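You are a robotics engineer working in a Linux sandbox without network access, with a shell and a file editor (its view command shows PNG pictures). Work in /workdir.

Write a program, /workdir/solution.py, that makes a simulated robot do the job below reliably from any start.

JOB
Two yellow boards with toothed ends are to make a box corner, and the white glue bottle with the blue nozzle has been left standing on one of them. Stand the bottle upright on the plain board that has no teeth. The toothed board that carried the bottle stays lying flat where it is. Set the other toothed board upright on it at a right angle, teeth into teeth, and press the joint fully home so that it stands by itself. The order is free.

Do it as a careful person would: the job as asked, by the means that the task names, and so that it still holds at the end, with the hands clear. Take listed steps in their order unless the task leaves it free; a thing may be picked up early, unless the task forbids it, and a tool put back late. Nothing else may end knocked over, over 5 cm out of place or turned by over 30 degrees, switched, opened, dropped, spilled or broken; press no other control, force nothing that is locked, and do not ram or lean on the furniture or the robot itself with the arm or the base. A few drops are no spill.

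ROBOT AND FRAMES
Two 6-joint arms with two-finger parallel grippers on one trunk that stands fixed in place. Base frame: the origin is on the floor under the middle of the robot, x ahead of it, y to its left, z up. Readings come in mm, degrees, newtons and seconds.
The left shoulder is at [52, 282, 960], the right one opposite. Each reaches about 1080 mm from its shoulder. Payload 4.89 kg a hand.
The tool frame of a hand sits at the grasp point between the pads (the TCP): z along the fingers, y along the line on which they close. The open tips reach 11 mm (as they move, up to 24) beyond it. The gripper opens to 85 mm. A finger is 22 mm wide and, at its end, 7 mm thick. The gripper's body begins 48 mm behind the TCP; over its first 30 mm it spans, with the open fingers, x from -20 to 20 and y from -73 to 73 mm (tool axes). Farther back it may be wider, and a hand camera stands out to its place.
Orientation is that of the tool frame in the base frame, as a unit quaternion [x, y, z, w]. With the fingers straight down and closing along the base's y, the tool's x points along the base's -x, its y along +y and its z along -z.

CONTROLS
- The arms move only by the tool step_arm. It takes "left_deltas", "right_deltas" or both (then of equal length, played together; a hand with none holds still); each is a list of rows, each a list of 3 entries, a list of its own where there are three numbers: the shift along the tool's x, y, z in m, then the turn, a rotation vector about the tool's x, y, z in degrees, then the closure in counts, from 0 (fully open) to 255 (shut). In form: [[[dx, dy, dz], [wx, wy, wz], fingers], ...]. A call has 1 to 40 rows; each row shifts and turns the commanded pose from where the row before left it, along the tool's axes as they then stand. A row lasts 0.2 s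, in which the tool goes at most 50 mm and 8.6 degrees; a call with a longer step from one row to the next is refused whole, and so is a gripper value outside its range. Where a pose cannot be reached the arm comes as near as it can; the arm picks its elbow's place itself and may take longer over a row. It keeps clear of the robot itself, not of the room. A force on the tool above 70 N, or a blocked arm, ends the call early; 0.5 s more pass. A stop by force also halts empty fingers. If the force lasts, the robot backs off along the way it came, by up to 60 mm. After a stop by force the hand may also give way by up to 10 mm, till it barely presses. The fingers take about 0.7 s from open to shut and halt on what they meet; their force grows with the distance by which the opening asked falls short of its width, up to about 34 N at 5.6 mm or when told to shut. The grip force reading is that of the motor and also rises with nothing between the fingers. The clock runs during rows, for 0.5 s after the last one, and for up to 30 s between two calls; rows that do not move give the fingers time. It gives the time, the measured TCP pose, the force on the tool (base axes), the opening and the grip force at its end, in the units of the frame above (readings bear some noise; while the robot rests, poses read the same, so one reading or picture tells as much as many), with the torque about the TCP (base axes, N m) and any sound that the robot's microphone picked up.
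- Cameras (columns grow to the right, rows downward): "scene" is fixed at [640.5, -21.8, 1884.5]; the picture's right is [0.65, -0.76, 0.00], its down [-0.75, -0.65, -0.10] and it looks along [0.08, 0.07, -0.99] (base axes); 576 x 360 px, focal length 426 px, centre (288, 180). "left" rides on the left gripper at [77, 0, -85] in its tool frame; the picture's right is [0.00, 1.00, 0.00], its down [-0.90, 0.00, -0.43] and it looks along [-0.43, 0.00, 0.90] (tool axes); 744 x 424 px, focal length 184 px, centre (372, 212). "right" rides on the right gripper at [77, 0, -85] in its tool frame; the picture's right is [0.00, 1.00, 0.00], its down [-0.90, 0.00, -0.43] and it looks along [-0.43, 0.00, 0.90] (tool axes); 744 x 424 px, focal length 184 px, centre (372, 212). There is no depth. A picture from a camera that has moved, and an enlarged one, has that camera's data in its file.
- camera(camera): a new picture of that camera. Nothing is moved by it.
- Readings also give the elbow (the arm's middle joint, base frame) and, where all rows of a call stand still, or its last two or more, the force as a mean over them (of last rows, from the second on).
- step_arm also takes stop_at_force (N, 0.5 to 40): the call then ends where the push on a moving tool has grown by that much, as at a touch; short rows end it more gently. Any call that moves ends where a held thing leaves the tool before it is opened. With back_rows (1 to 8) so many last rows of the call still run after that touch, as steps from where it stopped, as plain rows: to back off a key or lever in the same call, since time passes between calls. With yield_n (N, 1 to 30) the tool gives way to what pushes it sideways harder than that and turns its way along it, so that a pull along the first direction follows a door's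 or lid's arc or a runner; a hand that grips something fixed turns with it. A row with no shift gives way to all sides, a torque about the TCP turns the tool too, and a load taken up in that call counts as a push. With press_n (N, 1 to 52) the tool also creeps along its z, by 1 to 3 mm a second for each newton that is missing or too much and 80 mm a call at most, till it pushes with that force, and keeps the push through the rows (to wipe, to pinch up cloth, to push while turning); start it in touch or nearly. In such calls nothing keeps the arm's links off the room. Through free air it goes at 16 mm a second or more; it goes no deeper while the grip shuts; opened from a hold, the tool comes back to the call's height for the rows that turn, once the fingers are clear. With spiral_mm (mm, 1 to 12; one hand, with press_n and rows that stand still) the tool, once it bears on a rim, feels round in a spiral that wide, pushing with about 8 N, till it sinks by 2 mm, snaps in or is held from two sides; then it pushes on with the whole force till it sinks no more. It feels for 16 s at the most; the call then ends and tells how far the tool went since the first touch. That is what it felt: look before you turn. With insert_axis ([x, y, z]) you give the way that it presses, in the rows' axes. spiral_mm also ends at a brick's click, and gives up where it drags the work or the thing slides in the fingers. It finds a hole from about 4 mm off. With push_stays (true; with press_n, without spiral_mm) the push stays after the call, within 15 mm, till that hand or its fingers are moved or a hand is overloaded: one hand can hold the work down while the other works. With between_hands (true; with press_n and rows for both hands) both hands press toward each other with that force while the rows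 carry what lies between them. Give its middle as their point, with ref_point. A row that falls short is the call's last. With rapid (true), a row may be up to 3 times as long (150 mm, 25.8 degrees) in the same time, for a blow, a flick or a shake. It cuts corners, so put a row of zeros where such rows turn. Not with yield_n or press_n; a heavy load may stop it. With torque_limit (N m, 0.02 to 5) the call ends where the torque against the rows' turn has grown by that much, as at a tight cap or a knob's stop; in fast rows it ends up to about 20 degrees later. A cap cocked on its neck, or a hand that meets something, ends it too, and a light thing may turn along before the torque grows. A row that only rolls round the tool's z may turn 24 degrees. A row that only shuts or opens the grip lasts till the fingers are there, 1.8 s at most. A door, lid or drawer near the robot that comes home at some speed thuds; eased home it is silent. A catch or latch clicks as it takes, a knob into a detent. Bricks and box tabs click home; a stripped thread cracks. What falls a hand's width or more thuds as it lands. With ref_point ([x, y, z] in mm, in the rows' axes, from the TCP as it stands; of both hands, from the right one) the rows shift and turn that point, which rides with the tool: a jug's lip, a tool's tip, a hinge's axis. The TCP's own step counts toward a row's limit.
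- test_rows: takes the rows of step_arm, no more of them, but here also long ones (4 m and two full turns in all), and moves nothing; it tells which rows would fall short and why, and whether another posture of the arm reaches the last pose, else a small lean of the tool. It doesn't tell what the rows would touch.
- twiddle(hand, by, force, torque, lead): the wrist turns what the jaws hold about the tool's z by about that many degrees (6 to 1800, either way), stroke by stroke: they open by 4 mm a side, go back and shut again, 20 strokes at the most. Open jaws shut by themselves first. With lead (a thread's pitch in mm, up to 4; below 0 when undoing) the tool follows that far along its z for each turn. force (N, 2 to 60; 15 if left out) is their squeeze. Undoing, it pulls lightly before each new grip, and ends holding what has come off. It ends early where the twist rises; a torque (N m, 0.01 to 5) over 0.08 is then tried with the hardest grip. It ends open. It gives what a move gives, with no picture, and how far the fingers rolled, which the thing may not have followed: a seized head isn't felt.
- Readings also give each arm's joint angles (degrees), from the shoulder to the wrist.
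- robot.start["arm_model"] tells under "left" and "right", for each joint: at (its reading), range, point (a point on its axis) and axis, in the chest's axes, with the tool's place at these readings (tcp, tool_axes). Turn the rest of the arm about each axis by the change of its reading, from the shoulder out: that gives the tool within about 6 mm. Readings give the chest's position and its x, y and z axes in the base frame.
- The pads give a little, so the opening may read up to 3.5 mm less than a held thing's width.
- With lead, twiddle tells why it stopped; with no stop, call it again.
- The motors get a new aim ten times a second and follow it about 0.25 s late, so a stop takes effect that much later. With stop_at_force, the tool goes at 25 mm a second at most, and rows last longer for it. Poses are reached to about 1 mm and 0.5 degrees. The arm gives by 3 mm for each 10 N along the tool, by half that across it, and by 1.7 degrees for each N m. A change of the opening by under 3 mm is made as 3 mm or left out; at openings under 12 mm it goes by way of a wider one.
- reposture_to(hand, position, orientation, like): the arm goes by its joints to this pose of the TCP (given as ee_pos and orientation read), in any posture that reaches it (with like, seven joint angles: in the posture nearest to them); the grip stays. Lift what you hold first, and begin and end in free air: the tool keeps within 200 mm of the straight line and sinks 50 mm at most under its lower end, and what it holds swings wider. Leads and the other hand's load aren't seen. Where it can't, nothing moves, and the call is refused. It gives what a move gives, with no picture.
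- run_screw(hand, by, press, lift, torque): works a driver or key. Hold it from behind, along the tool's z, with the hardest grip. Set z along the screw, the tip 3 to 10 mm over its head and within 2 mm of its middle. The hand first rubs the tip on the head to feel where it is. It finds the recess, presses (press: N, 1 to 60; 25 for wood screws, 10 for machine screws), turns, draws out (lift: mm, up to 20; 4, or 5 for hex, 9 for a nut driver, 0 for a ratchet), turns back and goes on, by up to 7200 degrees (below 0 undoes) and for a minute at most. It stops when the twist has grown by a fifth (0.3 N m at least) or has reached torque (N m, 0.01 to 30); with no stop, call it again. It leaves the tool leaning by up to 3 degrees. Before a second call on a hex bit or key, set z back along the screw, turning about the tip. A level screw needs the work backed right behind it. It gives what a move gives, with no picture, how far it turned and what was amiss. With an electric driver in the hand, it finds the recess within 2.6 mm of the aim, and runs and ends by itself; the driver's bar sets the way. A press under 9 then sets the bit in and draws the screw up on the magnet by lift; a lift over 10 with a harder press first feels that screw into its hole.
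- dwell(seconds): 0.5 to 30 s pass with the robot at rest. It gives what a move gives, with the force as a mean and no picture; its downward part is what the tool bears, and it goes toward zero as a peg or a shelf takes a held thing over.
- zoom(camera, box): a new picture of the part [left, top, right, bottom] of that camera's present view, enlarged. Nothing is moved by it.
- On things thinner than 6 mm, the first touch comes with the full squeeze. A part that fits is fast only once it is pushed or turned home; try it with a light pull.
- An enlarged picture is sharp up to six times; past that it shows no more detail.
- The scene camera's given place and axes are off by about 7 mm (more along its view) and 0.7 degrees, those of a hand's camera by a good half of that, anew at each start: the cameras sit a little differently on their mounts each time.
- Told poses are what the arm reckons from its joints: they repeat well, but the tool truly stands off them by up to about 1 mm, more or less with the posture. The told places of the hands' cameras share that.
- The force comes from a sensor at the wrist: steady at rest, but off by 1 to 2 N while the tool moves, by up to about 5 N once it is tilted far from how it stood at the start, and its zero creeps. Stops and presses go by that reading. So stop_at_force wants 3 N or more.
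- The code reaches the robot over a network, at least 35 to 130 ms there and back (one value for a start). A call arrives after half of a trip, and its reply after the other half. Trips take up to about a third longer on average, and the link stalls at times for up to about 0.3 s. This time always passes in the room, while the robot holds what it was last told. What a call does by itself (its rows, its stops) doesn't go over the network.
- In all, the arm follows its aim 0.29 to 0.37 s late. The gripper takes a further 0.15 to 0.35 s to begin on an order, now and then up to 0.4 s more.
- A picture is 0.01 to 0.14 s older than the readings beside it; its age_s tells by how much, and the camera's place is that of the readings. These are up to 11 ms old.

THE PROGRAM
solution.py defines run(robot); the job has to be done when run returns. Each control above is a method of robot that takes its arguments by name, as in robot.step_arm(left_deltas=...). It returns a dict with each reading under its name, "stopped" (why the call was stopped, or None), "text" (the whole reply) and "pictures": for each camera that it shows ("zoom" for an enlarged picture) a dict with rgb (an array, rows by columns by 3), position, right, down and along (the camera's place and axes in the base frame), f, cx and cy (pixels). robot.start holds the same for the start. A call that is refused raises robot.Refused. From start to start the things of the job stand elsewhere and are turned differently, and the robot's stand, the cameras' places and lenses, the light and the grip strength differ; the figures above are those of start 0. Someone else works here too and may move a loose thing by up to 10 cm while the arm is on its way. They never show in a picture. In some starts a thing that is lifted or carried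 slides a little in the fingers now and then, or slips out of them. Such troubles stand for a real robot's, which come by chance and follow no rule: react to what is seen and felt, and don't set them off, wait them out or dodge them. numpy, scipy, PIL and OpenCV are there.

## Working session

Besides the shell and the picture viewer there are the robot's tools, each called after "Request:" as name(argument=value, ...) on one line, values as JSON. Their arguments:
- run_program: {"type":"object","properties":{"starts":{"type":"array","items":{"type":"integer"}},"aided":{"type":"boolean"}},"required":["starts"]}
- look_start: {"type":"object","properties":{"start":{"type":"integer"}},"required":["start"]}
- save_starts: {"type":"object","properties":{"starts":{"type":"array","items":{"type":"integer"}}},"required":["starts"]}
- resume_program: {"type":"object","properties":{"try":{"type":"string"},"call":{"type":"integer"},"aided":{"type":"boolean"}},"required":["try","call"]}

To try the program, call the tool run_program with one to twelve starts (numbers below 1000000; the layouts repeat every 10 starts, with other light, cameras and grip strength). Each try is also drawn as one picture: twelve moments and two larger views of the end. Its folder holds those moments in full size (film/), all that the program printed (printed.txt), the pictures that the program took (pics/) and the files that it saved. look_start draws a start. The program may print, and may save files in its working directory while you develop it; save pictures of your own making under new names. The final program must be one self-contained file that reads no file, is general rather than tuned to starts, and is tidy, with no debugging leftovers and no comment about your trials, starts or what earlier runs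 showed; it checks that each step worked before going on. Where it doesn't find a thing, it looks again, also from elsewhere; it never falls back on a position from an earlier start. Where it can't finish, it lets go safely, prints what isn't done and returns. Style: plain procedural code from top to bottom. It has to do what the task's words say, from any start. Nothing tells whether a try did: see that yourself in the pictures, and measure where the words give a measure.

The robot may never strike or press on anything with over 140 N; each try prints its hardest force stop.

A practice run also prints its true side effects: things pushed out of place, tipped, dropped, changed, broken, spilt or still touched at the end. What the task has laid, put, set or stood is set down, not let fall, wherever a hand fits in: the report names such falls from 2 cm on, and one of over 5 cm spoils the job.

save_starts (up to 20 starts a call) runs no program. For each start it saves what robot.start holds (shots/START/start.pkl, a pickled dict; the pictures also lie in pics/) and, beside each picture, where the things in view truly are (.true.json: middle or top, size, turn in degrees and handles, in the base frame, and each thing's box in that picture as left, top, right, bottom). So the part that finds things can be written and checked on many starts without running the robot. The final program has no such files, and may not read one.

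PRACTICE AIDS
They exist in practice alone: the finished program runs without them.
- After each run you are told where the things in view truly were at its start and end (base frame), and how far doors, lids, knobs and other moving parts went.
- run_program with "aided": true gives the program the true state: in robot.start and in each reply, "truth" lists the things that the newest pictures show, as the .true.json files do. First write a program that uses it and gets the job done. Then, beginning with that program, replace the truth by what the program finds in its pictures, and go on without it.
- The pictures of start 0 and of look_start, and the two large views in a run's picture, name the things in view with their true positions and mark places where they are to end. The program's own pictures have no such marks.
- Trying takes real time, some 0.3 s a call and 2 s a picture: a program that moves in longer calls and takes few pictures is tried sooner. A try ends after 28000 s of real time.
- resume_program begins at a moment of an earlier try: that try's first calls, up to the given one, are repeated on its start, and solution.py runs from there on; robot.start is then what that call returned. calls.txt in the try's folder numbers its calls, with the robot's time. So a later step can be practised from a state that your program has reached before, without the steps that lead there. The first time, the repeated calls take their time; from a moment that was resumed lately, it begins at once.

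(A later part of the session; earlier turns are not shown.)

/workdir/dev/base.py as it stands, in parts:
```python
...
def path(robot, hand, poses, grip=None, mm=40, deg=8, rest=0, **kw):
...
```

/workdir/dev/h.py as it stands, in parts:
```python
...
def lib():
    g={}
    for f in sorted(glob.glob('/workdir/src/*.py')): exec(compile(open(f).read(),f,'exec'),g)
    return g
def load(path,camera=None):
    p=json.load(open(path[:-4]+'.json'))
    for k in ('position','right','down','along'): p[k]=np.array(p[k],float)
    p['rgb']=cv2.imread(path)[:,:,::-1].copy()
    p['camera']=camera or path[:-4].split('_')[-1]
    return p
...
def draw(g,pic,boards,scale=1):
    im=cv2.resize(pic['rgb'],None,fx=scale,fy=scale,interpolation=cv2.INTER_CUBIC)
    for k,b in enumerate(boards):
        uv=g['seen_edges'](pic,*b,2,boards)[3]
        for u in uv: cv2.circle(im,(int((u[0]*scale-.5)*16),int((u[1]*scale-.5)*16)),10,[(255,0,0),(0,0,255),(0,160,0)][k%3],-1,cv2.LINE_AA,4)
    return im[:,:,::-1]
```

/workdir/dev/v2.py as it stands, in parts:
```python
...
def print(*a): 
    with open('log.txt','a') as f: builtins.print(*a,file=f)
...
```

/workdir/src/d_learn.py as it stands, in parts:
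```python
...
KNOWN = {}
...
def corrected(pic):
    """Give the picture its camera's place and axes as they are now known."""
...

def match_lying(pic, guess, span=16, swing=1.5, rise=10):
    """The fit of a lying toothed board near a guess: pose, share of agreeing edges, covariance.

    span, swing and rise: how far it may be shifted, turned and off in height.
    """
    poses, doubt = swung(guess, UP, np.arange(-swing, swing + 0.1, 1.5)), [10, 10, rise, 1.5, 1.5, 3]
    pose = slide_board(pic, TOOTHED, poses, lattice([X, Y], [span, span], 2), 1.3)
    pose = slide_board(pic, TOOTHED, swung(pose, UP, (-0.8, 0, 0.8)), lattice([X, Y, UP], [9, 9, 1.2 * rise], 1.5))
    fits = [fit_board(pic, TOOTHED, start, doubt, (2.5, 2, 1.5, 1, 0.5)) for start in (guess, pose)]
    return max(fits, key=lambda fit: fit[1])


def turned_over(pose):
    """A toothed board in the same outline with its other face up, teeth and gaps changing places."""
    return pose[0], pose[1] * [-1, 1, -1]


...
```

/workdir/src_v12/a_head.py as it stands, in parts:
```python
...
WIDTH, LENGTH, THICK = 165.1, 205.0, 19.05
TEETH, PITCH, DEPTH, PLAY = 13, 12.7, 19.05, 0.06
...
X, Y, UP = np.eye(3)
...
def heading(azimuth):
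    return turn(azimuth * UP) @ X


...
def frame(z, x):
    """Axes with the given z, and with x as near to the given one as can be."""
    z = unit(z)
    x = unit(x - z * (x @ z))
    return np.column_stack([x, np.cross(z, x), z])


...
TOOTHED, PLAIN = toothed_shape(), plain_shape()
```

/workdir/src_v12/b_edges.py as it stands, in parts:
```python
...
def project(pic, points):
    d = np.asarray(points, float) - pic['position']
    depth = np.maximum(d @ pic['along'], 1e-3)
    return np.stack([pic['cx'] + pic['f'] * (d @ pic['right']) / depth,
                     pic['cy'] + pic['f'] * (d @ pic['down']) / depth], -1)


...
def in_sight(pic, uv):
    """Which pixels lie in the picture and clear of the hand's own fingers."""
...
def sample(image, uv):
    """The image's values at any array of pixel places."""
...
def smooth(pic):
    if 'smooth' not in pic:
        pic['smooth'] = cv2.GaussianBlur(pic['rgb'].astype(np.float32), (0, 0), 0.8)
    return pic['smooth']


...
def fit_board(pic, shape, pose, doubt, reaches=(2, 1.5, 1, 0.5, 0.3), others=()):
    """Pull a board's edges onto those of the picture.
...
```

```bash
cd /workdir && grep -n "leftview\|anew\|sight\|stopped\|upright\|joint\|heard" runs/068_start845614/log.txt | cut -c1-210 | sed -n '3,70p'; echo; grep -n -B3 -A3 "anew" runs/068_start845610/log.txt | cut -c1-210;  grep -n " bottle \[\|two views" runs/068_start845610/log.txt; echo; grep -n -B2 -A2 "anew" runs/067_start23112/log.txt | cut -c1-210; grep -n -B4 -A8 "heard" runs/067_start23112/log.txt | cut -c1-210
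```

```text
17:  19.8 sight left flat 0.79 0.65 [647.75, -151.93, 878.94] est [647.82, -151.93, 879.38] -90.08 1.0 mount [0.71, -2.52, 0.23, 0.51, 0.26, 0.04]
56:  54.0 move left [743.0, 409.5, 953.2] off [0.3, -0.2, 44.3] [-0.08, -0.14, -0.01] F [1.2, 1.4, -1.1] w 41.2 stopped in row 6 (left hand): the force on the tool changed by as much as was asked; the commanded
64:  67.2 sight right loose 0.76 0.76 [816.88, -190.03, 877.5] est [816.31, -189.94, 877.61] 90.0 -1.0 mount [-0.7, 4.34, 2.15, 0.36, -0.22, -0.35]
66:  71.2 sight left flat 0.96 0.84 [648.66, -152.26, 880.07] est [648.17, -152.3, 879.42] -90.03 1.0 mount [0.46, -2.67, 0.52, 0.54, 0.27, -0.04]
68:  74.0 sight left flat 0.96 0.74 [648.15, -152.73, 879.65] est [648.17, -152.3, 879.53] -90.02 1.0 mount [0.47, -2.96, 0.38, 0.51, 0.27, -0.05]
70:  77.7 sight right loose 0.94 0.94 [813.71, -187.49, 878.0] est [815.44, -190.28, 877.31] 89.9 -1.0 mount [-2.7, 2.39, 2.17, 0.24, -0.09, -0.22]
72:  81.4 sight right loose 0.79 0.79 [815.71, -189.5, 878.9] est [815.32, -190.15, 878.02] 89.98 -1.0 mount [-2.93, 2.27, 1.88, 0.19, -0.06, -0.29]
74:  85.7 sight right loose 0.81 0.81 [815.09, -190.86, 878.28] est [815.34, -190.42, 877.96] 89.98 -1.0 mount [-3.06, 1.8, 1.89, 0.13, -0.07, -0.28]
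77:  94.4 leftview [0.61, 0.76, 1.7] 0.74
82: 104.4 sight right loose 0.79 0.81 [814.73, -190.52, 878.47] est [815.29, -190.4, 878.08] 89.97 -1.0 mount [-3.05, 1.72, 1.88, 0.11, -0.07, -0.27]
84: 107.2 sight left flat 0.99 0.85 [647.91, -153.01, 879.19] est [647.93, -152.77, 879.03] -90.05 1.0 mount [0.46, -3.04, 0.94, 0.53, 0.25, -0.03]
86: 110.0 sight left flat 0.91 0.74 [648.18, -153.03, 878.98] est [647.95, -152.77, 879.03] -90.05 1.0 mount [0.39, -3.14, 0.91, 0.52, 0.26, -0.02]
88: 113.7 sight right loose 0.86 0.86 [814.49, -189.96, 878.06] est [815.1, -190.42, 878.14] 89.94 -1.0 mount [-3.2, 1.53, 1.76, 0.1, -0.06, -0.25]
90: 117.3 sight right loose 0.76 0.76 [815.58, -190.12, 878.36] est [815.13, -190.4, 878.16] 89.96 -1.0 mount [-3.33, 1.52, 1.77, 0.1, -0.04, -0.26]
92: 121.5 sight right loose 0.86 0.86 [815.03, -190.55, 877.95] est [815.14, -190.42, 878.12] 89.96 -1.0 mount [-3.27, 1.39, 1.77, 0.08, -0.06, -0.26]
95: 130.1 leftview [7.51, 0.35, 0.95] 0.76
100: 140.2 sight right loose 0.74 0.74 [814.74, -190.6, 878.71] est [815.11, -190.41, 878.19] 89.95 -1.0 mount [-3.28, 1.39, 1.79, 0.08, -0.05, -0.25]
102: 143.0 sight left flat 0.98 0.86 [648.13, -152.81, 879.2] est [647.95, -152.81, 879.01] -90.05 1.0 mount [0.4, -3.1, 0.99, 0.53, 0.25, -0.03]
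104: 145.8 sight left flat 0.94 0.75 [648.01, -153.31, 878.92] est [647.95, -152.82, 879.01] -90.05 1.0 mount [0.39, -3.17, 0.95, 0.52, 0.25, -0.02]
106: 149.5 sight right loose 0.9 0.9 [814.65, -190.09, 878.21] est [815.03, -190.41, 878.21] 89.94 -1.0 mount [-3.33, 1.3, 1.74, 0.07, -0.05, -0.25]
108: 153.2 sight right loose 0.79 0.79 [815.19, -190.2, 878.85] est [815.01, -190.4, 878.24] 89.95 -1.0 mount [-3.34, 1.25, 1.72, 0.07, -0.04, -0.26]
110: 157.2 sight right loose 0.87 0.87 [815.3, -190.16, 877.9] est [815.01, -190.38, 878.27] 89.94 -1.0 mount [-3.24, 1.23, 1.67, 0.06, -0.06, -0.25]
113: 166.0 leftview [7.63, 0.18, 0.83] 0.78
118: 176.0 anew right loose
119: 176.0 sight right loose 0.91 0.91 [815.41, -190.56, 877.56] est [815.34, -190.56, 877.54] 89.96 1.0 mount [-3.24, 1.28, 1.7, 0.07, -0.06, -0.26]
121: 178.8 sight left flat 0.99 0.86 [648.31, -152.67, 879.04] est [647.95, -152.84, 878.98] -90.05 1.0 mount [0.41, -3.16, 1.02, 0.53, 0.25, -0.03]
123: 181.7 sight left flat 0.96 0.76 [648.17, -153.08, 879.04] est [647.96, -152.84, 878.98] -90.05 1.0 mount [0.37, -3.23, 1.0, 0.52, 0.25, -0.03]
125: 185.3 sight right loose 0.9 0.9 [814.52, -190.01, 877.62] est [814.86, -190.29, 877.94] 89.89 1.0 mount [-3.27, 1.22, 1.64, 0.07, -0.05, -0.25]
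127: 189.0 sight right loose 0.87 0.87 [814.88, -190.3, 878.99] est [814.77, -190.32, 878.36] 89.93 1.0 mount [-3.21, 1.2, 1.56, 0.07, -0.06, -0.27]
129: 193.1 sight right loose 0.9 0.9 [815.0, -190.32, 878.23] est [814.79, -190.35, 878.36] 89.94 1.0 mount [-3.14, 1.14, 1.53, 0.06, -0.08, -0.27]
132: 201.8 leftview [1.45, 0.45, 0.93] 0.94
135: 208.6 upright [-167.82, 31.25, 5.72] -> [-170.69, 28.01, 0.67] [0.1, -0.58, 0.24] 0.92 depth 7.25
137: 210.9 upright [-115.71, 31.96, 0.56] -> [-116.68, 33.06, 0.4] [-0.15, -0.26, 0.16] 0.97 depth 7.08
139: 213.1 upright [-56.92, 32.67, 4.39] -> [-58.17, 33.01, 3.98] [0.17, 0.12, -0.16] 0.89 depth 6.66
141: 215.3 upright [0.24, 33.59, 3.3] -> [0.44, 33.92, 3.21] [-0.26, 0.19, -0.11] 0.93 depth 6.57
142: 216.9 move right [644.4, -185.7, 1068.2] off [-0.9, 0.2, 45.1] [0.11, -0.11, 0.04] F [1.5, -0.1, -1.4] w 18.9 stopped in row 3 (right hand): the force on the tool changed by as much as was asked; the comma
144: 218.2 upright [0.99, 33.37, 0.31] -> [0.09, 32.84, 0.7] [-0.19, -0.15, -0.15] 0.91 depth 6.85
147: 223.0 upright [0.09, 32.84, 0.7] -> [0.23, 33.15, 0.65] [-0.18, -0.16, -0.19] 0.91 depth 29.4
149: 224.6 upright [0.22, 33.05, 22.35] -> [0.15, 32.85, 22.44] [-0.21, -0.18, -0.13] 0.93 depth 29.5
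150: 224.6 joint [0.32, 33.41, 22.06] flat [648.12, -152.3, 879.35] 0.89
151: 227.5 move right [648.3, -163.8, 1070.1] off [0.54, -8.11, 1.72] [0.11, -0.0, -0.0] F [0.4, 0.0, 0.1] w 18.9 stopped in row 8 (right hand): the force on the tool changed by as much as was asked; the comman
152: 227.5 upright [-0.65, 10.78, 24.77] -> [-0.34, 13.04, 0.31] [-0.13, 0.01, -0.12] 0.9 depth 5.04
153: 227.5 joint [-0.26, 12.69, 0.29] flat [648.2, -152.65, 879.38] 0.99
154: 229.5 move right [648.1, -164.1, 1070.1] off [-0.2, -0.3, 48.0] [0.0, 0.0, 0.0] F [0.1, -0.1, -1.6] w 18.9 stopped in row 2 (right hand): the force on the tool changed by as much as was asked; the commande
156: 230.8 upright [-0.06, 12.99, 0.28] -> [-0.07, 13.2, 0.49] [-0.1, -0.07, -0.16] 0.72 depth 5.24
159: 234.6 upright [-0.07, 13.2, 0.49] -> [0.1, 12.45, 0.13] [-0.11, 0.08, -0.07] 0.93 depth 29.48
160: 234.6 upright [0.1, 12.45, 0.13] -> [-0.06, 12.6, 0.34] [-0.17, 0.02, -0.13] 0.94 depth 29.7
161: 234.6 joint [-0.04, 12.57, 0.26] flat [648.22, -152.68, 879.46] 0.99
163: 236.7 upright [0.35, 11.19, 22.45] -> [0.28, 11.05, 23.16] [0.17, -0.13, 0.03] 0.88 depth 30.4
164: 236.7 joint [0.18, 11.72, 23.22] flat [648.12, -152.01, 879.4] 0.87
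166: 239.0 upright [-0.6, 3.61, 21.53] -> [-0.47, 3.35, 21.29] [0.15, -0.27, 0.04] 0.9 depth 30.17
167: 239.0 joint [-0.5, 2.81, 21.33] flat [648.09, -152.55, 879.36] 0.88
169: 240.8 upright [-0.5, 2.81, 21.43] -> [-0.47, 2.81, 21.32] [0.1, -0.3, 0.09] 0.92 depth 30.06
170: 240.8 joint [-0.48, 2.78, 21.34] flat [648.09, -152.57, 879.34] 0.86
172: 242.6 upright [1.02, 3.19, 20.74] -> [0.75, 3.27, 20.76] [0.06, 0.15, -0.09] 0.91 depth 30.08
173: 242.6 joint [0.82, 3.27, 20.73] flat [648.16, -152.56, 879.37] 0.9
175: 244.5 upright [-0.78, 2.77, 20.63] -> [-0.65, 2.66, 20.62] [0.04, -0.22, -0.02] 0.9 depth 30.07
176: 244.5 joint [-0.69, 2.73, 20.66] flat [648.12, -152.5, 879.33] 0.91
178: 246.4 upright [0.41, 3.23, 21.36] -> [0.59, 3.19, 21.52] [0.06, -0.12, -0.01] 0.9 depth 30.23
179: 246.4 joint [0.63, 3.16, 21.49] flat [648.16, -152.53, 879.36] 0.88
181: 248.2 upright [-0.47, 2.66, 21.19] -> [-0.82, 2.66, 21.18] [0.06, -0.24, 0.01] 0.9 depth 30.21
182: 248.2 joint [-0.85, 2.68, 21.21] flat [648.13, -152.5, 879.32] 0.9
184: 250.0 upright [0.34, 3.38, 20.81] -> [0.43, 3.18, 21.01] [0.04, 0.1, -0.12] 0.92 depth 30.42
185: 250.0 joint [0.46, 3.17, 20.98] flat [648.16, -152.5, 879.36] 0.87
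187: 251.8 upright [0.06, 3.07, 20.88] -> [-0.02, 3.19, 20.65] [0.02, -0.3, 0.03] 0.92 depth 30.19
188: 251.8 joint [-0.03, 3.15, 20.66] flat [648.15, -152.54, 879.35] 0.89
190: 254.5 upright [-0.32, 3.14, 15.96] -> [-0.22, 3.07, 15.47] [0.07, -0.12, -0.02] 0.93 depth 29.7
191: 254.5 joint [-0.21, 3.02, 15.45] flat [648.15, -152.59, 879.37] 0.84

53-  60.5 move right [619.9, -250.4, 1200.1] off [-0.1, -0.4, 0.1] [0.22, -0.07, 0.05] F [-0.6, -0.2, 1.1] w 85.2 
54-  60.5 sight right loose 0.97 0.85 [861.04, -136.44, 876.03] est [861.06, -136.42, 875.91] 90.1 1.0 mount [3.66, 0.91, 4.27, 0.1, -0.02, -0.02]
55-  64.5 move left [691.8, 69.8, 1215.8] off [-0.62, -0.56, -0.85] [0.28, -0.2, -0.16] F [0.2, 0.0, -0.5] w 85.2 
56:  64.5 anew left flat
57-  64.5 sight left flat 0.95 0.82 [701.51, -107.39, 880.92] est [701.39, -107.1, 880.72] -89.57 1.0 mount [0.92, 6.1, -1.68, -0.37, -0.62, -0.31]
58-  67.3 move left [700.6, -28.8, 1030.6] off [-0.21, 0.3, -0.12] [-0.13, -0.16, -0.12] F [0.3, 0.1, 0.1] w 85.2 
59-  67.3 sight left flat 0.95 0.75 [700.66, -107.0, 880.25] est [701.05, -107.03, 880.45] -89.58 1.0 mount [1.1, 6.19, -1.62, -0.35, -0.64, -0.34]
15:  16.6 two views [709.0, 38.51, 895.55] 0.88
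18:  20.1 bottle [707.32, 30.7, 886.89] 0.36
20:  22.9 bottle [708.51, 33.9, 887.17] 0.19
22:  24.7 bottle [709.13, 31.37, 886.34] 0.14

62-  68.2 survey [810.4, 482.18, 878.87] [811.88, 490.85, 884.71]
63-  69.9 move right [620.4, -249.7, 1200.1] off [0.4, 0.3, 0.1] [-0.14, -0.07, 0.09] F [-0.6, -0.5, 0.7] w 85.3 
64:  69.9 anew right loose
65-  69.9 sight right loose 0.92 0.92 [916.8, -140.48, 878.0] est [916.75, -140.51, 877.93] 90.04 1.0 mount [0.72, 3.69, 5.46, -0.24, -0.22, 0.1]
66-  74.0 move left [747.4, 65.5, 1219.2] off [-0.72, -1.15, 0.34] [0.1, -0.33, 0.02] F [-0.1, -0.4, -0.5] w 85.3 
120- 140.5 joint [-0.27, 3.33, 8.28] flat [748.58, -103.36, 879.09] 1.0
121- 142.6 move right [748.5, -102.2, 1052.9] off [-0.4, -0.53, -0.7] [0.0, 0.0, 0.11] F [-0.1, -0.3, -4.0] w 18.7 
122- 142.6 upright [0.13, 0.33, 7.57] -> [0.29, 0.35, 7.99] [-0.19, 0.4, -0.17] 0.96 depth 29.65
123- 142.6 joint [0.13, 0.43, 7.91] flat [748.43, -103.28, 879.17] 0.97
124: 147.1 heard: snap
125- 147.1 move right [747.8, -102.6, 1045.1] off [-0.7, -0.4, 16.2] [0.11, -0.34, 0.0] F [-0.2, -1.8, -1.5] w 18.7 stopped in row 17 (right hand): the force on the tool changed by as much as was asked; the com
126- 149.5 move right [747.8, -102.5, 1045.1] off [0.0, 0.1, 0.0] [0.0, 0.0, 0.0] F [0.4, 0.2, 0.3] w 50.3 
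127- 150.7 move right [748.6, -103.1, 1039.9] off [0.25, 0.29, -0.75] [-0.23, -0.23, -0.07] F [0.2, 0.4, 0.6] w 50.3 
128: 154.9 heard: pop
129- 154.9 move right [748.3, -103.1, 1026.6] off [-0.05, 0.29, 25.95] [0.11, -0.23, -0.07] F [-2.3, 0.5, 2.3] w 50.3 stopped in row 18 (right hand): the force on the tool changed by as much as was asked; the c
130: 156.9 heard: snap
131- 156.9 move right [748.9, -103.4, 1109.0] off [0.55, -0.01, -0.65] [-0.23, 0.11, -0.07] F [0.1, 0.5, -0.1] w 50.3 
132- 156.9 upright [-0.0, -0.0, 9.0] -> [-0.41, -0.24, -0.0] [-0.01, -0.03, 0.01] 1.0 depth -34.35
133- 156.9 joint [0.02, 0.55, 0.02] flat [748.85, -102.49, 879.15] 0.99
134- 158.3 move right [748.9, -103.4, 1109.1] off [0.0, 0.0, 0.1] [0.0, 0.0, 0.0] F [0.1, 0.3, -0.2] w 50.3 
135- 160.1 move right [749.4, -103.4, 1178.4] off [0.38, -0.24, -0.28] [0.0, 0.11, -0.0] F [-0.1, 0.4, -0.6] w 50.3 
136- 162.2 move right [620.6, -250.3, 1200.1] off [0.6, -0.3, 0.1] [0.4, 0.04, 0.32] F [0.0, -0.2, 0.4] w 50.3 
137- 164.6 move left [748.4, 67.9, 1219.2] off [-0.7, 0.39, 0.05] [0.1, -0.02, 0.01] F [0.9, -0.9, -1.4] w 85.3 
138- 168.1 move left [600.3, 220.7, 1230.0] off [0.3, 0.7, 0.0] [-0.25, -0.26, 0.07] F [0.1, -0.4, 0.3] w 85.3 
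```

```bash
cd /workdir && sed -n 1,10p runs/068_start845614/log.txt | cut -c1-200; sed -n 1,10p runs/067_start23112/log.txt | cut -c1-200; ls runs/068_start845614/pics | grep zoom.png | tr '\n' ' '; grep -n zoom runs/068_start845614/calls.txt | tr '\n' ';'; grep -h "search right loose" runs/0[456]*/log.txt | awk '{print $NF}' | sort | uniq -c; grep -h "search left flat" runs/0[456]*/log.txt | awk '{print $NF}' | sort | uniq -c
```

```text
   1.7 move right [620.1, -250.0, 1200.0] off [0.1, 0.0, 0.0] [0.11, 0.04, 0.02] F [-0.5, -0.1, 0.9] w 85.2 
   3.5 move left [600.1, 220.3, 1229.7] off [0.1, 0.3, -0.3] [0.0, 0.21, 0.0] F [-0.2, -2.2, -1.2] w 85.2 
   3.5 first spot [666.21, -25.27, 889.92]
   3.5 search left flat 0.49 [646.0, -156.0, 880.48] 0.88 [651.84, -154.48, 884.21] -90.24 1.0
   3.5 sight right flat 0.73 0.69 [645.38, -148.63, 879.11] est [646.86, -151.85, 880.12] -90.26 1.0 mount [-1.25, 1.74, 0.14, -0.02, -0.24, -0.15]
   3.5 align flat 0.97 [1.27, -1.68, 1.04] [0.5, -1.01, 1.36, -0.07, 0.08, 0.55]
   7.1 move right [620.1, -250.0, 1200.0] off [0.1, 0.0, 0.0] [0.11, 0.04, 0.02] F [0.3, -0.7, 0.8] w 85.2 
   7.1 search right loose 0.52 [818.0, -190.0, 880.08] 0.8 [816.22, -190.26, 878.96] 89.95 -1.0
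   7.1 align loose 0.83 [-0.2, 0.57, 0.5] [0.35, -0.08, 1.89, 0.01, 0.05, 0.58]
  10.6 move left [599.9, 220.1, 1230.5] off [-0.1, 0.1, 0.5] [-0.22, -0.37, -0.04] F [-0.4, -2.5, -1.3] w 85.2 
   1.9 move right [620.4, -249.8, 1200.1] off [0.4, 0.2, 0.1] [-0.14, -0.07, 0.09] F [-0.7, -0.5, 0.0] w 85.3 
   3.7 move left [599.9, 220.1, 1230.4] off [-0.1, 0.1, 0.4] [-0.11, 0.1, -0.02] F [-1.3, -1.1, -0.5] w 85.3 
   3.7 first spot [757.92, 35.09, 889.7]
   3.7 search left flat 0.52 [738.0, -94.0, 880.48] 0.83 [752.21, -102.13, 872.41] -89.83 1.0
   3.7 sight right flat 0.77 0.72 [739.45, -102.8, 878.53] est [746.24, -103.32, 875.59] -89.88 1.0 mount [0.67, 0.6, 6.1, -0.2, -0.17, 0.0]
   3.7 align flat 0.93 [18.92, -0.62, 7.02] [5.68, 1.98, 1.66, -0.55, 0.39, 0.34]
   7.4 move right [620.4, -249.7, 1200.1] off [0.4, 0.3, 0.1] [-0.14, -0.07, 0.09] F [-0.8, -0.5, -0.2] w 85.3 
   7.4 search right loose 0.4 [918.0, -140.0, 875.25] 0.9 [915.23, -139.66, 875.35] 90.1 -1.0
   7.4 align loose 0.79 [0.27, 0.25, -0.59] [4.5, 3.99, 1.6, -0.44, 0.45, 0.34]
  10.9 move left [599.6, 220.0, 1229.4] off [-0.4, 0.0, -0.6] [0.11, -0.26, 0.02] F [-0.6, -1.2, 0.4] w 85.3 
004_zoom.png 005_zoom.png 007_zoom.png 010_zoom.png 011_zoom.png 015_zoom.png 017_zoom.png 020_zoom.png 022_zoom.png 024_zoom.png 068_zoom.png 077_zoom.png 080_zoom.png 082_zoom.png 085_zoom.png 087_zoom.png 090_zoom.png 092_zoom.png 095_zoom.png 099_zoom.png 105_zoom.png 108_zoom.png 110_zoom.png 113_zoom.png 115_zoom.png 118_zoom.png 122_zoom.png 128_zoom.png 130_zoom.png 132_zoom.png 135_zoom.png 137_zoom.png 139_zoom.png 143_zoom.png 149_zoom.png 151_zoom.png 153_zoom.png 156_zoom.png 158_zoom.png 160_zoom.png 164_zoom.png 167_zoom.png 170_zoom.png 172_zoom.png 174_zoom.png 177_zoom.png 181_zoom.png 183_zoom.png 185_zoom.png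 188_zoom.png 191_zoom.png 192_zoom.png 195_zoom.png 197_zoom.png 199_zoom.png 201_zoom.png 203_zoom.png 205_zoom.png 208_zoom.png 210_zoom.png 212_zoom.png 214_zoom.png 216_zoom.png 218_zoom.png 225_zoom.png 232_zoom.png 234_zoom.png 4:4 4.6 s zoom;5:5 5.1 s zoom;6:6 5.8 s zoom;9:9 8.1 s zoom;10:10 9.2 s zoom;13:13 11.9 s zoom;15:15 12.3 s zoom;17:17 16.4 s zoom;19:19 17.0 s zoom;21:21 19.9 s zoom;59:59 52.0 s zoom;66:66 65.7 s zoom;68:68 66.1 s zoom;70:70 67.3 s zoom;72:72 71.3 s zoom;74:74 74.1 s zoom;76:76 77.8 s zoom;78:78 81.5 s zoom;80:80 85.8 s zoom;83:83 94.5 s zoom;88:88 104.5 s zoom;90:90 107.3 s zoom;92:92 110.1 s zoom;94:94 113.8 s zoom;96:96 117.4 s zoom;98:98 121.5 s zoom;101:101 130.2 s zoom;106:106 140.3 s zoom;108:108 143.1 s zoom;110:110 145.9 s zoom;112:112 149.6 s zoom;114:114 153.2 s zoom;116:116 157.3 s zoom;119:119 166.1 s zoom;124:124 176.1 s zoom;126:126 178.9 s zoom;128:128 181.8 s zoom;130:130 185.4 s zoom;132:132 189.1 s zoom;134:134 193.2 s zoom;137:137 201.9 s zoom;140:140 208.7 s zoom;142:142 211.0 s zoom;144:144 213.2 s zoom;146:146 215.4 s zoom;149:149 218.3 s zoom;152:152 223.1 s zoom;154:154 224.7 s zoom;156:156 227.6 s zoom;159:159 230.8 s zoom;162:162 234.7 s zoom;163:163 234.9 s zoom;165:165 236.8 s zoom;167:167 239.1 s zoom;169:169 240.9 s zoom;171:171 242.7 s zoom;173:173 244.7 s zoom;175:175 246.5 s zoom;177:177 248.3 s zoom;179:179 250.1 s zoom;181:181 251.9 s zoom;183:183 254.6 s zoom;185:185 256.9 s zoom;187:187 258.8 s zoom;193:193 271.5 s zoom;199:199 282.0 s zoom;201:201 282.4 s zoom;      2 -1.0
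    241 1.0
      4 -1.0
    243 1.0
```

```bash
cd /workdir && cat > dev/t_face.py <<'EOF'
import sys; sys.path.insert(0,'dev')
from h import *
g=lib(); globals().update({k:g[k] for k in 'swung UP X Y slide_board TOOTHED lattice fit_board frame heading corrected KNOWN match_lying turned_over'.split()})
g['forget_everything'](); KNOWN['right']=np.array([-3.28, 1.39, 1.79, 0.08, -0.05, -0.25])
true=(np.array([815.1,-190.4,878.2]),frame(UP,heading(0)))
ims=[]
for n in ('082','105','128','149'):
    pic=corrected(load('runs/068_start845614/pics/%s_zoom.png'%n,'right'))
    print(n,pic['position'],pic['f'],pic['rgb'].shape)
    for nm,guess in (('true',true),('over',turned_over(true))):
        pose,share,_=match_lying(pic,guess); p2,s2,_=fit_board(pic,TOOTHED,guess,[10,10,10,1.5,1.5,3],(1,0.5))
        print('  ',nm,pose[0]-true[0],round(share,2),'| short reach',p2[0]-true[0],round(s2,2))
    ims.append(pic)
cv2.imwrite('/tmp/m1.png',np.vstack([cv2.resize(ims[0]['rgb'][:,:,::-1],None,fx=1.6,fy=1.6),draw(g,ims[0],[(TOOTHED,true)],1.6)]))
EOF
python3 dev/t_face.py
```

```text
082 [ 515.87 -254.08 1243.63] 1014.7 (424, 744, 3)
   true [0.08 0.02 0.29] 0.76 | short reach [0.13 0.03 0.11] 0.83
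   over [-0.56  0.31  0.77] 0.76 | short reach [ 0.76 -0.46 -0.76] 0.76
105 [ 516.17 -253.77 1242.95] 1014.7 (424, 744, 3)
   true [ 0.26 -0.42 -0.25] 0.81 | short reach [ 0.26 -0.42 -0.26] 0.82
   over [-0.39 -0.09  0.33] 0.78 | short reach [-0.37 -0.1   0.3 ] 0.79
128 [ 516.58 -254.47 1243.14] 1014.7 (424, 744, 3)
   true [ 0.15 -0.38  0.21] 0.74 | short reach [ 0.15 -0.37  0.12] 0.76
   over [-0.36 -0.14  0.53] 0.73 | short reach [-0.33 -0.13  0.5 ] 0.74
149 [ 516.38 -254.17 1243.43] 1014.7 (424, 744, 3)
   true [ 0.38 -0.14 -0.68] 0.91 | short reach [ 0.37 -0.14 -0.57] 0.91
   over [-0.34  0.18  0.21] 0.84 | short reach [-0.34  0.18  0.2 ] 0.85
```

View /tmp/m1.png

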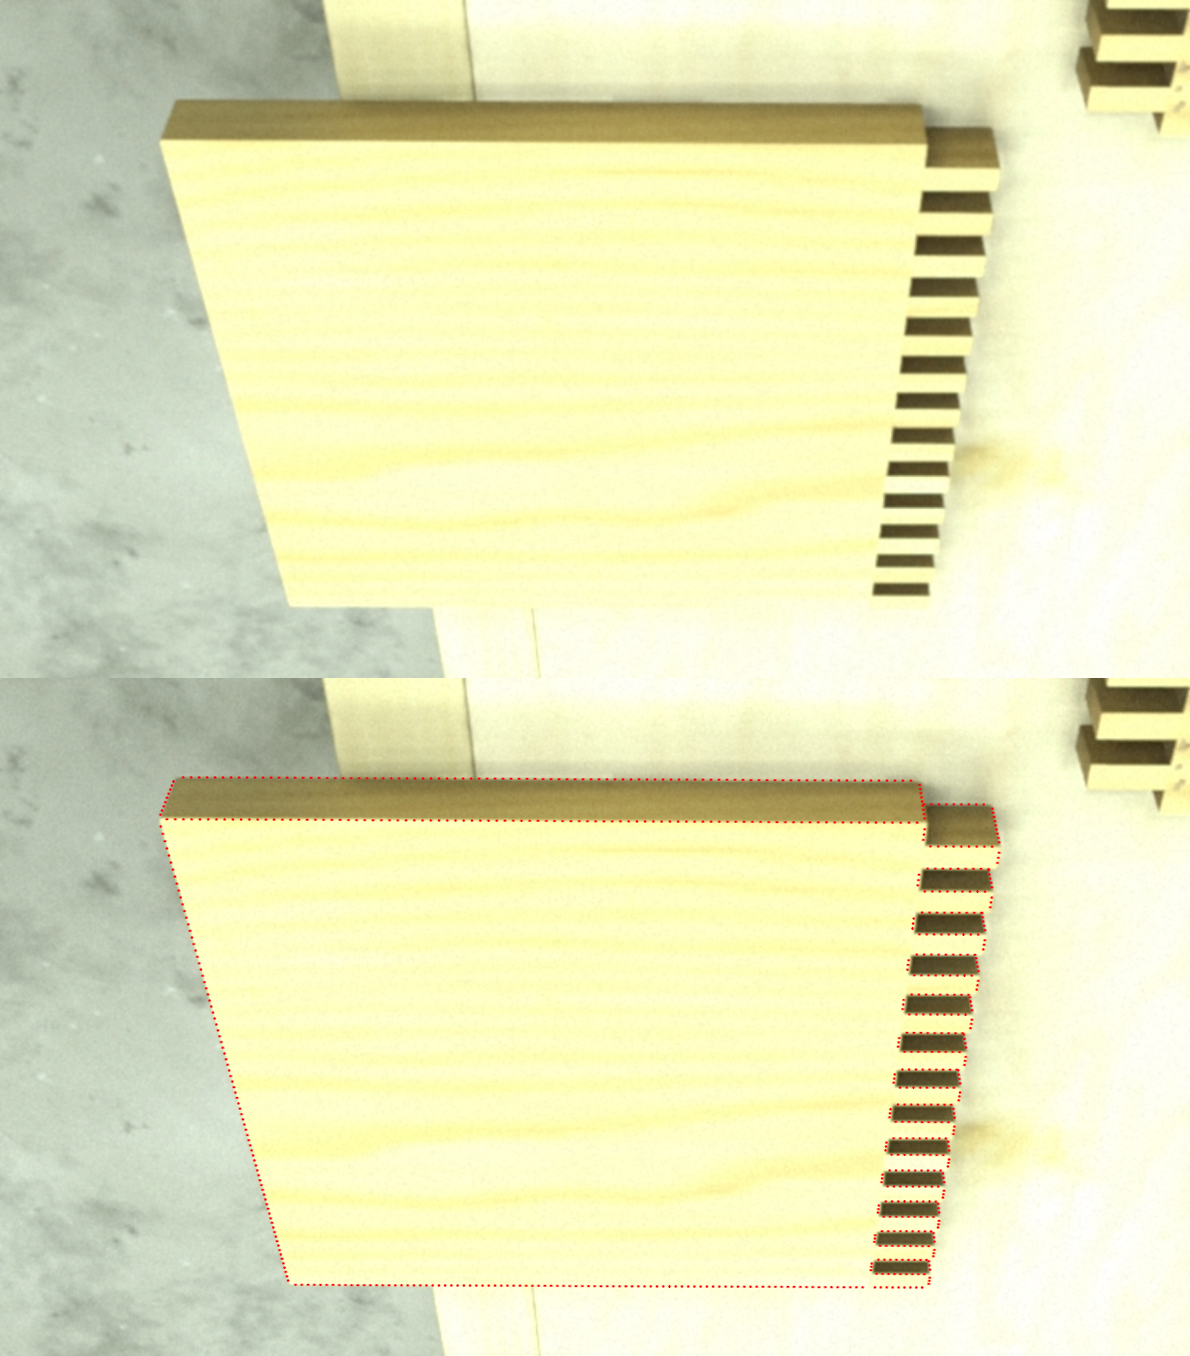

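```bash
cd /workdir && cat > dev/t_face2.py <<'EOF'
import sys; sys.path.insert(0,'dev')
from h import *
from multiprocessing import Pool
import pickle
g=lib(); globals().update({k:g[k] for k in 'UP X Y TOOTHED fit_board frame heading corrected KNOWN turned_over WIDTH PITCH TEETH DEPTH THICK sample smooth project in_sight'.split()})
num=lambda l:[float(x) for x in re.findall(r'-?\d+\.?\d*',l)]
def unlike(pic,pose):
    tops=pose[0]+np.outer(WIDTH/2-PITCH*(np.arange(TEETH)+0.25),pose[1][:,0])+THICK/2*UP
    tooth,body=(sample(smooth(pic),project(pic,tops-y*pose[1][:,1])) for y in (0,DEPTH))
    return np.median(np.linalg.norm(tooth-body,axis=1))
def cases(d):
    L=open(d+'/log.txt').read().splitlines(); out=[]
    fs=sorted(glob.glob(d+'/pics/*_zoom.png'))
    S=[l for l in L if ' sight ' in l]
    last={n:num([l for l in S if ' '+n+' ' in l][-1]) for n in ('flat','loose') if any(' '+n+' ' in l for l in S)}
    mounts={h:np.array(num([l for l in S if 'sight '+h in l][-1])[-6:]) for h in ('left','right') if any('sight '+h in l for l in S)}
    al=[l for l in L if ' align ' in l]; mounts['scene']=np.array(num(al[-1])[-6:])
    g['forget_everything'](); KNOWN.update(mounts)
    z=[l.split() for l in open(d+'/calls.txt') if l.split()[-1]=='zoom']
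    up=[float(l.split()[0]) for l in L if ' upright ' in l]; tend=up[0]-1 if up else 1e9
    for f,c in zip(fs,z):
        if float(c[1])>tend: break
        j=json.load(open(f[:-4]+'.json')); P=j['position']
        cam='scene' if P[2]>1700 else 'right' if P[1]<-150 else 'left'
        pic=corrected(load(f,cam))
        for n,v in last.items():
            pose=(np.array(v[6:9]),frame(UP,heading(v[-8]-90)))
            uv=project(pic,pose[0]+np.outer([-80,0,80],pose[1][:,0]))
            if not in_sight(pic,uv).all(): continue
            p2,share,_=fit_board(pic,TOOTHED,pose,[5,5,5,.5,.5,1],(1.5,1,.5))
            if share>.55: out.append((f,cam,n,P,share,unlike(pic,p2),unlike(pic,turned_over(p2))))
    return out
if __name__=='__main__':
    cv2.setNumThreads(1)
    ds=[d for d in sorted(sum([glob.glob('runs/'+a) for a in sys.argv[1:]],[])) if os.path.exists(d+'/log.txt')]
    with Pool(2) as P: R=sum(P.map(cases,ds),[])
    pickle.dump(R,open('dev/face.pkl','wb'))
    for cam in ('left','right','scene'):
        for n in ('flat','loose'):
            A=np.array([r[5:] for r in R if r[1]==cam and r[2]==n])
            if len(A): print(cam,n,len(A),'teeth',np.percentile(A[:,0],[50,95,100]),'gaps',np.percentile(A[:,1],[0,5,50]),'ratio',np.percentile(A[:,1]/A[:,0],[0,1,5,50]))
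    for r in sorted(R,key=lambda r:r[6]/r[5])[:15]: print(r[0][5:],r[1:4],np.round(r[4:],2))
EOF
time python3 dev/t_face2.py '05[2-5]_*' '061_*' '06[6-8]_*'
```

```text
left flat 617 teeth [15.34 19.8  25.64] gaps [15.23 27.66 49.46] ratio [1.27 1.66 1.93 3.45]
left loose 293 teeth [ 10.83 145.28 232.1 ] gaps [  8.09 189.13 237.79] ratio [ 0.04  1.13  1.36 21.6 ]
right flat 78 teeth [15.73 18.81 20.27] gaps [197.53 220.73 258.01] ratio [12.74 12.79 13.32 16.49]
right loose 243 teeth [ 9.98 13.14 15.81] gaps [173.6  205.24 242.94] ratio [13.69 15.85 17.48 24.16]
scene flat 70 teeth [ 17.46 183.7  230.66] gaps [ 15.93  16.79 142.93] ratio [0.07 0.09 0.12 8.45]
scene loose 61 teeth [ 10.71 221.23 282.61] gaps [  7.54   9.93 210.11] ratio [ 0.04  0.04  0.04 21.22]
066_start91535/pics/011_zoom.png ('scene', 'loose', [485.8, 323.7, 1833.0]) [  0.67 282.61   9.96]
068_start845627/pics/011_zoom.png ('scene', 'loose', [542.2, 407.1, 1853.1]) [  0.6  275.04   9.71]
068_start845610/pics/075_zoom.png ('left', 'loose', [699.8, 83.7, 1055.9]) [  0.64 224.74   8.09]
067_start23109/pics/011_zoom.png ('scene', 'loose', [753.5, 63.1, 1893.9]) [  0.59 203.67   7.54]
068_start845612/pics/011_zoom.png ('scene', 'loose', [476.1, 426.2, 1915.4]) [  0.68 222.8    9.93]
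055_start7313/pics/016_zoom.png ('scene', 'loose', [922.0, -18.9, 1840.5]) [  0.59 221.23  10.05]
052_start232/pics/011_zoom.png ('scene', 'loose', [731.6, -41.6, 1945.3]) [  0.62 194.06   9.93]
067_start23109/pics/007_zoom.png ('scene', 'loose', [753.5, 63.1, 1893.9]) [  0.56 204.91  13.78]
066_start91535/pics/006_zoom.png ('scene', 'flat', [485.8, 323.7, 1833.0]) [  0.66 230.66  16.82]
055_start7313/pics/011_zoom.png ('scene', 'flat', [922.0, -18.9, 1840.5]) [  0.61 215.14  20.07]
067_start23106/pics/007_zoom.png ('scene', 'flat', [886.0, -54.2, 1847.4]) [  0.7  197.52  20.68]
067_start23109/pics/007_zoom.png ('scene', 'flat', [753.5, 63.1, 1893.9]) [  0.59 185.12  20.88]
066_start62041/pics/007_zoom.png ('scene', 'flat', [759.2, 45.3, 1881.9]) [  0.6  129.04  16.04]
061_start62041/pics/007_zoom.png ('scene', 'flat', [759.2, 45.3, 1881.9]) [  0.62 128.91  16.04]
066_start62041/pics/011_zoom.png ('scene', 'flat', [759.2, 45.3, 1881.9]) [  0.63 114.05  15.93]
real	1m35.003s
user	2m53.419s
sys	0m7.591s
```

```bash
cd /workdir && python3 - <<'EOF'
def sub(p, old, new):
    s=open(p).read(); assert s.count(old)==1,(p,old); open(p,'w').write(s.replace(old,new))
sub('src/d_learn.py', '''def match_lying(pic, guess''', '''def teeth_on_gaps(pic, pose):
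    """Whether the teeth of a lying board at this pose look much less like its upper face than its gaps do."""
    p, R = pose
    places = p + THICK / 2 * UP + np.outer(WIDTH / 2 - PITCH / 2 * (np.arange(2 * TEETH) + 0.5), R[:, 0])
    row, face = (sample(smooth(pic), project(pic, places - back * R[:, 1])) for back in (0, DEPTH))
    teeth, gaps = np.median(np.linalg.norm(row - face, axis=1).reshape(TEETH, 2), axis=0)
    return teeth > 3 * gaps + 20


def match_lying(pic, guess''')
sub('src/d_learn.py', '''    fits = [fit_board(pic, TOOTHED, start, doubt, (2.5, 2, 1.5, 1, 0.5)) for start in (guess, pose)]
    return max(fits, key=lambda fit: fit[1])
''', '''    fits = [fit_board(pic, TOOTHED, start, doubt, (2.5, 2, 1.5, 1, 0.5)) for start in (guess, pose)]
    fits = [(pose, 0.0 if teeth_on_gaps(pic, pose) else share, scatter) for pose, share, scatter in fits]
    return max(fits, key=lambda fit: fit[1])
''')
EOF
python3 dev/t_face.py; sed -n 1,20p runs/068_start845610/log.txt | cut -c1-210; echo; grep -v " move \| plain \| sight " runs/067_start23104/log.txt | cut -c1-150 | sed -n 5,75p
```

```text
082 [ 515.87 -254.08 1243.63] 1014.7 (424, 744, 3)
   true [0.08 0.02 0.29] 0.76 | short reach [0.13 0.03 0.11] 0.83
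   over [-0.56  0.31  0.77] 0.0 | short reach [ 0.76 -0.46 -0.76] 0.76
105 [ 516.17 -253.77 1242.95] 1014.7 (424, 744, 3)
   true [ 0.26 -0.42 -0.25] 0.81 | short reach [ 0.26 -0.42 -0.26] 0.82
   over [-0.39 -0.09  0.33] 0.0 | short reach [-0.37 -0.1   0.3 ] 0.79
128 [ 516.58 -254.47 1243.14] 1014.7 (424, 744, 3)
   true [ 0.15 -0.38  0.21] 0.74 | short reach [ 0.15 -0.37  0.12] 0.76
   over [-0.36 -0.14  0.53] 0.0 | short reach [-0.33 -0.13  0.5 ] 0.74
149 [ 516.38 -254.17 1243.43] 1014.7 (424, 744, 3)
   true [ 0.38 -0.14 -0.68] 0.91 | short reach [ 0.37 -0.14 -0.57] 0.91
   over [-0.34  0.18  0.21] 0.0 | short reach [-0.34  0.18  0.2 ] 0.85
   1.7 move right [619.5, -249.7, 1200.3] off [-0.5, 0.3, 0.3] [-0.22, 0.04, -0.05] F [-0.6, -0.6, 1.7] w 85.2 
   3.5 move left [600.0, 220.3, 1230.0] off [0.0, 0.3, 0.0] [0.02, 0.1, -0.11] F [-0.3, -0.4, -0.4] w 85.2 
   3.5 first spot [703.81, 43.38, 889.64]
   3.5 search left flat 0.4 [660.0, -84.0, 880.48] 0.62 [687.69, -94.35, 867.06] -89.2 1.0
   3.5 sight right flat 0.87 0.73 [689.12, -103.36, 879.08] est [686.77, -100.35, 874.4] -89.51 1.0 mount [1.64, -3.7, 2.15, 0.09, 0.32, -0.24]
   3.5 align flat 0.95 [1.34, -6.91, 1.72] [-1.34, 2.57, -0.6, 0.17, -0.37, -0.37]
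   7.3 move right [621.1, -250.0, 1199.3] off [1.1, 0.0, -0.7] [0.22, -0.07, 0.05] F [-0.4, -0.4, 1.4] w 85.2 
   7.3 search right loose 0.61 [856.0, -136.0, 874.29] 1.0 [856.57, -136.15, 873.61] 90.41 1.0
   7.3 align loose 0.97 [-0.9, -0.55, 0.03] [-1.43, 4.18, -0.18, 0.29, -0.37, -0.4]
  10.7 move left [600.0, 220.3, 1230.0] off [0.0, 0.3, 0.0] [0.02, 0.1, -0.11] F [-0.4, 0.2, -0.6] w 85.2 
  10.7 plain left [762.0, 306.0, 874.26] -> [760.42, 306.89, 876.73] -167.81 0.9
  10.7 survey [760.42, 306.89, 874.26] [716.74, 28.31, 880.09]
  16.6 move left [717.8, 148.4, 1170.1] off [1.06, 0.09, 0.01] [0.18, -0.09, 0.28] F [-0.2, 0.0, -0.1] w 85.2 
  16.6 sight left flat 0.97 0.74 [694.38, -104.38, 878.17] est [693.68, -100.35, 873.92] -89.87 1.0 mount [-0.7, 6.08, 1.89, -0.27, -0.59, -0.2]
  16.6 two views [709.0, 38.51, 895.55] 0.88
  20.1 move left [723.0, 203.1, 1038.6] off [-0.45, -0.53, -0.1] [-0.28, -0.03, -0.01] F [0.7, 0.7, -0.1] w 85.2 
  20.1 sight left flat 0.77 0.63 [693.86, -105.09, 873.61] est [692.58, -99.61, 876.66] -89.95 1.0 mount [0.87, 5.35, -1.92, -0.49, -0.62, -0.28]
  20.1 bottle [707.32, 30.7, 886.89] 0.36
  22.9 move left [714.3, 107.0, 967.2] off [0.31, 0.12, -0.35] [0.13, 0.13, -0.04] F [0.8, 0.2, -0.7] w 85.2 
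  22.9 bottle [708.51, 33.9, 887.17] 0.19

   7.4 align loose 0.91 [2.76, -4.53, -7.08] [-4.58, -9.66, -7.91, -0.48, 0.17, 0.15]
  10.9 survey [748.1, 402.75, 876.54] [666.31, -26.88, 883.28]
  16.6 two views [660.22, -20.16, 885.96] 0.33
  20.1 bottle [659.66, -17.97, 888.91] 0.38
  22.7 bottle [659.61, -14.38, 889.32] 0.27
  24.6 bottle [659.48, -15.82, 888.34] 0.15
  27.5 held [11.98, -0.47, -56.84, 2.55] 0.08
  28.8 held [11.89, -0.44, -57.18, 2.33] 0.08
  30.6 held [11.84, -0.21, -57.01, 2.28] 0.1
  32.3 held [12.31, 0.06, -57.09, 2.39] 0.11
  34.0 held [12.1, 0.2, -57.25, 2.44] 0.11
  35.8 held [14.27, 1.04, -86.35, -4.02] 0.19
  48.7 survey [742.96, 406.43, 878.52] [675.81, 102.0, 882.15]
  54.1 two views [683.52, 97.67, 870.9] 0.36
  57.6 bottle [683.91, 97.85, 869.9] 0.23
  60.3 bottle [682.55, 99.9, 870.5] 0.27
  62.2 bottle [683.42, 99.16, 870.0] 0.27
  64.7 held [6.76, -4.66, -56.14, -1.82] 0.27
  66.5 held [6.06, -4.26, -56.17, -2.14] 0.26
  68.3 held [6.49, -4.82, -56.16, -1.83] 0.28
  71.0 held [2.0, -0.1, -86.94, -1.43] 0.11
  83.9 survey [741.6, 406.76, 879.42] [682.78, 175.79, 882.39]
  89.2 two views [692.13, 173.06, 869.99] 0.28
  92.7 bottle [693.03, 173.39, 869.82] 0.2
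  95.5 bottle [691.7, 176.04, 870.88] 0.21
  97.3 bottle [692.24, 175.29, 870.25] 0.13
  99.8 held [10.73, -0.39, -55.68, 1.82] 0.12
 102.6 held [9.59, -0.38, -86.05, -0.09] 0.11
 115.8 survey [741.76, 407.06, 879.58] [682.53, 173.07, 882.57]
 121.0 two views [691.82, 170.24, 870.42] 0.3
 124.6 bottle [691.99, 170.88, 869.91] 0.23
 127.5 bottle [691.4, 172.61, 870.87] 0.18
 129.3 bottle [691.53, 172.19, 870.55] 0.18
 131.8 held [11.32, -0.66, -55.7, 2.86] 0.13
 133.6 held [10.21, -0.5, -55.37, 2.37] 0.11
 135.3 held [6.11, 0.15, -85.91, -0.23] 0.13
 148.3 survey [741.79, 407.03, 879.65] [688.33, 205.42, 882.65]
 153.7 two views [697.95, 204.22, 870.27] 0.28
 157.2 bottle [698.7, 204.47, 869.82] 0.25
 159.9 bottle [697.59, 206.25, 870.95] 0.24
 161.7 bottle [698.02, 206.27, 870.96] 0.16
 163.6 held [12.59, -0.27, -55.57, 3.35] 0.11
 165.4 held [6.05, -0.03, -84.89, -1.33] 0.15
 178.5 survey [741.56, 406.66, 879.79] [687.96, 204.19, 882.79]
 183.9 two views [698.22, 202.83, 869.68] 0.3
 187.4 bottle [698.73, 203.35, 870.05] 0.23
 190.2 bottle [697.3, 205.53, 871.05] 0.23
 192.0 bottle [698.04, 204.84, 870.71] 0.16
 194.5 held [12.43, -0.04, -56.39, 3.1] 0.12
 196.9 held [5.46, -0.12, -76.85, -0.32] 0.22
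 198.4 held [6.04, -0.1, -76.82, 0.05] 0.21
 200.2 held [5.57, 0.01, -76.75, 0.04] 0.2
 201.9 held [5.69, 0.01, -76.64, 0.21] 0.21
 203.7 held [5.82, -0.24, -76.83, 0.15] 0.19
 205.4 held [6.7, 0.02, -76.89, 0.72] 0.21
 219.3 survey [741.55, 406.99, 879.91] [729.68, 338.23, 886.05]
 224.6 two views [727.35, 336.77, 889.26] 0.32
 228.2 bottle [728.52, 336.89, 889.46] 0.24
 230.8 bottle [726.94, 339.55, 890.34] 0.24
 232.7 bottle [727.47, 338.9, 890.04] 0.14
 235.0 held [10.32, 0.1, -55.13, 1.7] 0.11
 236.3 held [11.42, -0.1, -55.02, 2.54] 0.11
 238.1 held [9.95, 0.21, -55.55, 1.04] 0.12
 239.6 held [9.69, -0.12, -54.87, 1.33] 0.12
 241.3 held [10.45, 0.21, -55.09, 1.6] 0.13
 255.8 survey [741.64, 406.88, 879.92] [742.76, 409.5, 886.02]
 284.9 leftview [-0.16, 2.42, 1.34] 0.95
 292.4 upright [-168.78, 32.71, 1.58] -> [-169.98, 30.31, 1.78] [-0.21, -0.64, 0.36] 0.96 depth 12.44
 294.7 upright [-112.98, 30.97, 4.09] -> [-113.09, 31.92, 3.97] [0.0, 0.17, -0.12] 0.9 depth 12.32
 297.1 upright [-56.19, 32.37, 4.49] -> [-55.56, 31.81, 4.85] [0.02, 0.18, -0.14] 0.92 depth 12.68
 299.4 upright [0.14, 33.55, 4.07] -> [0.09, 33.81, 4.49] [-0.02, 0.07, -0.15] 0.93 depth 13.1
```

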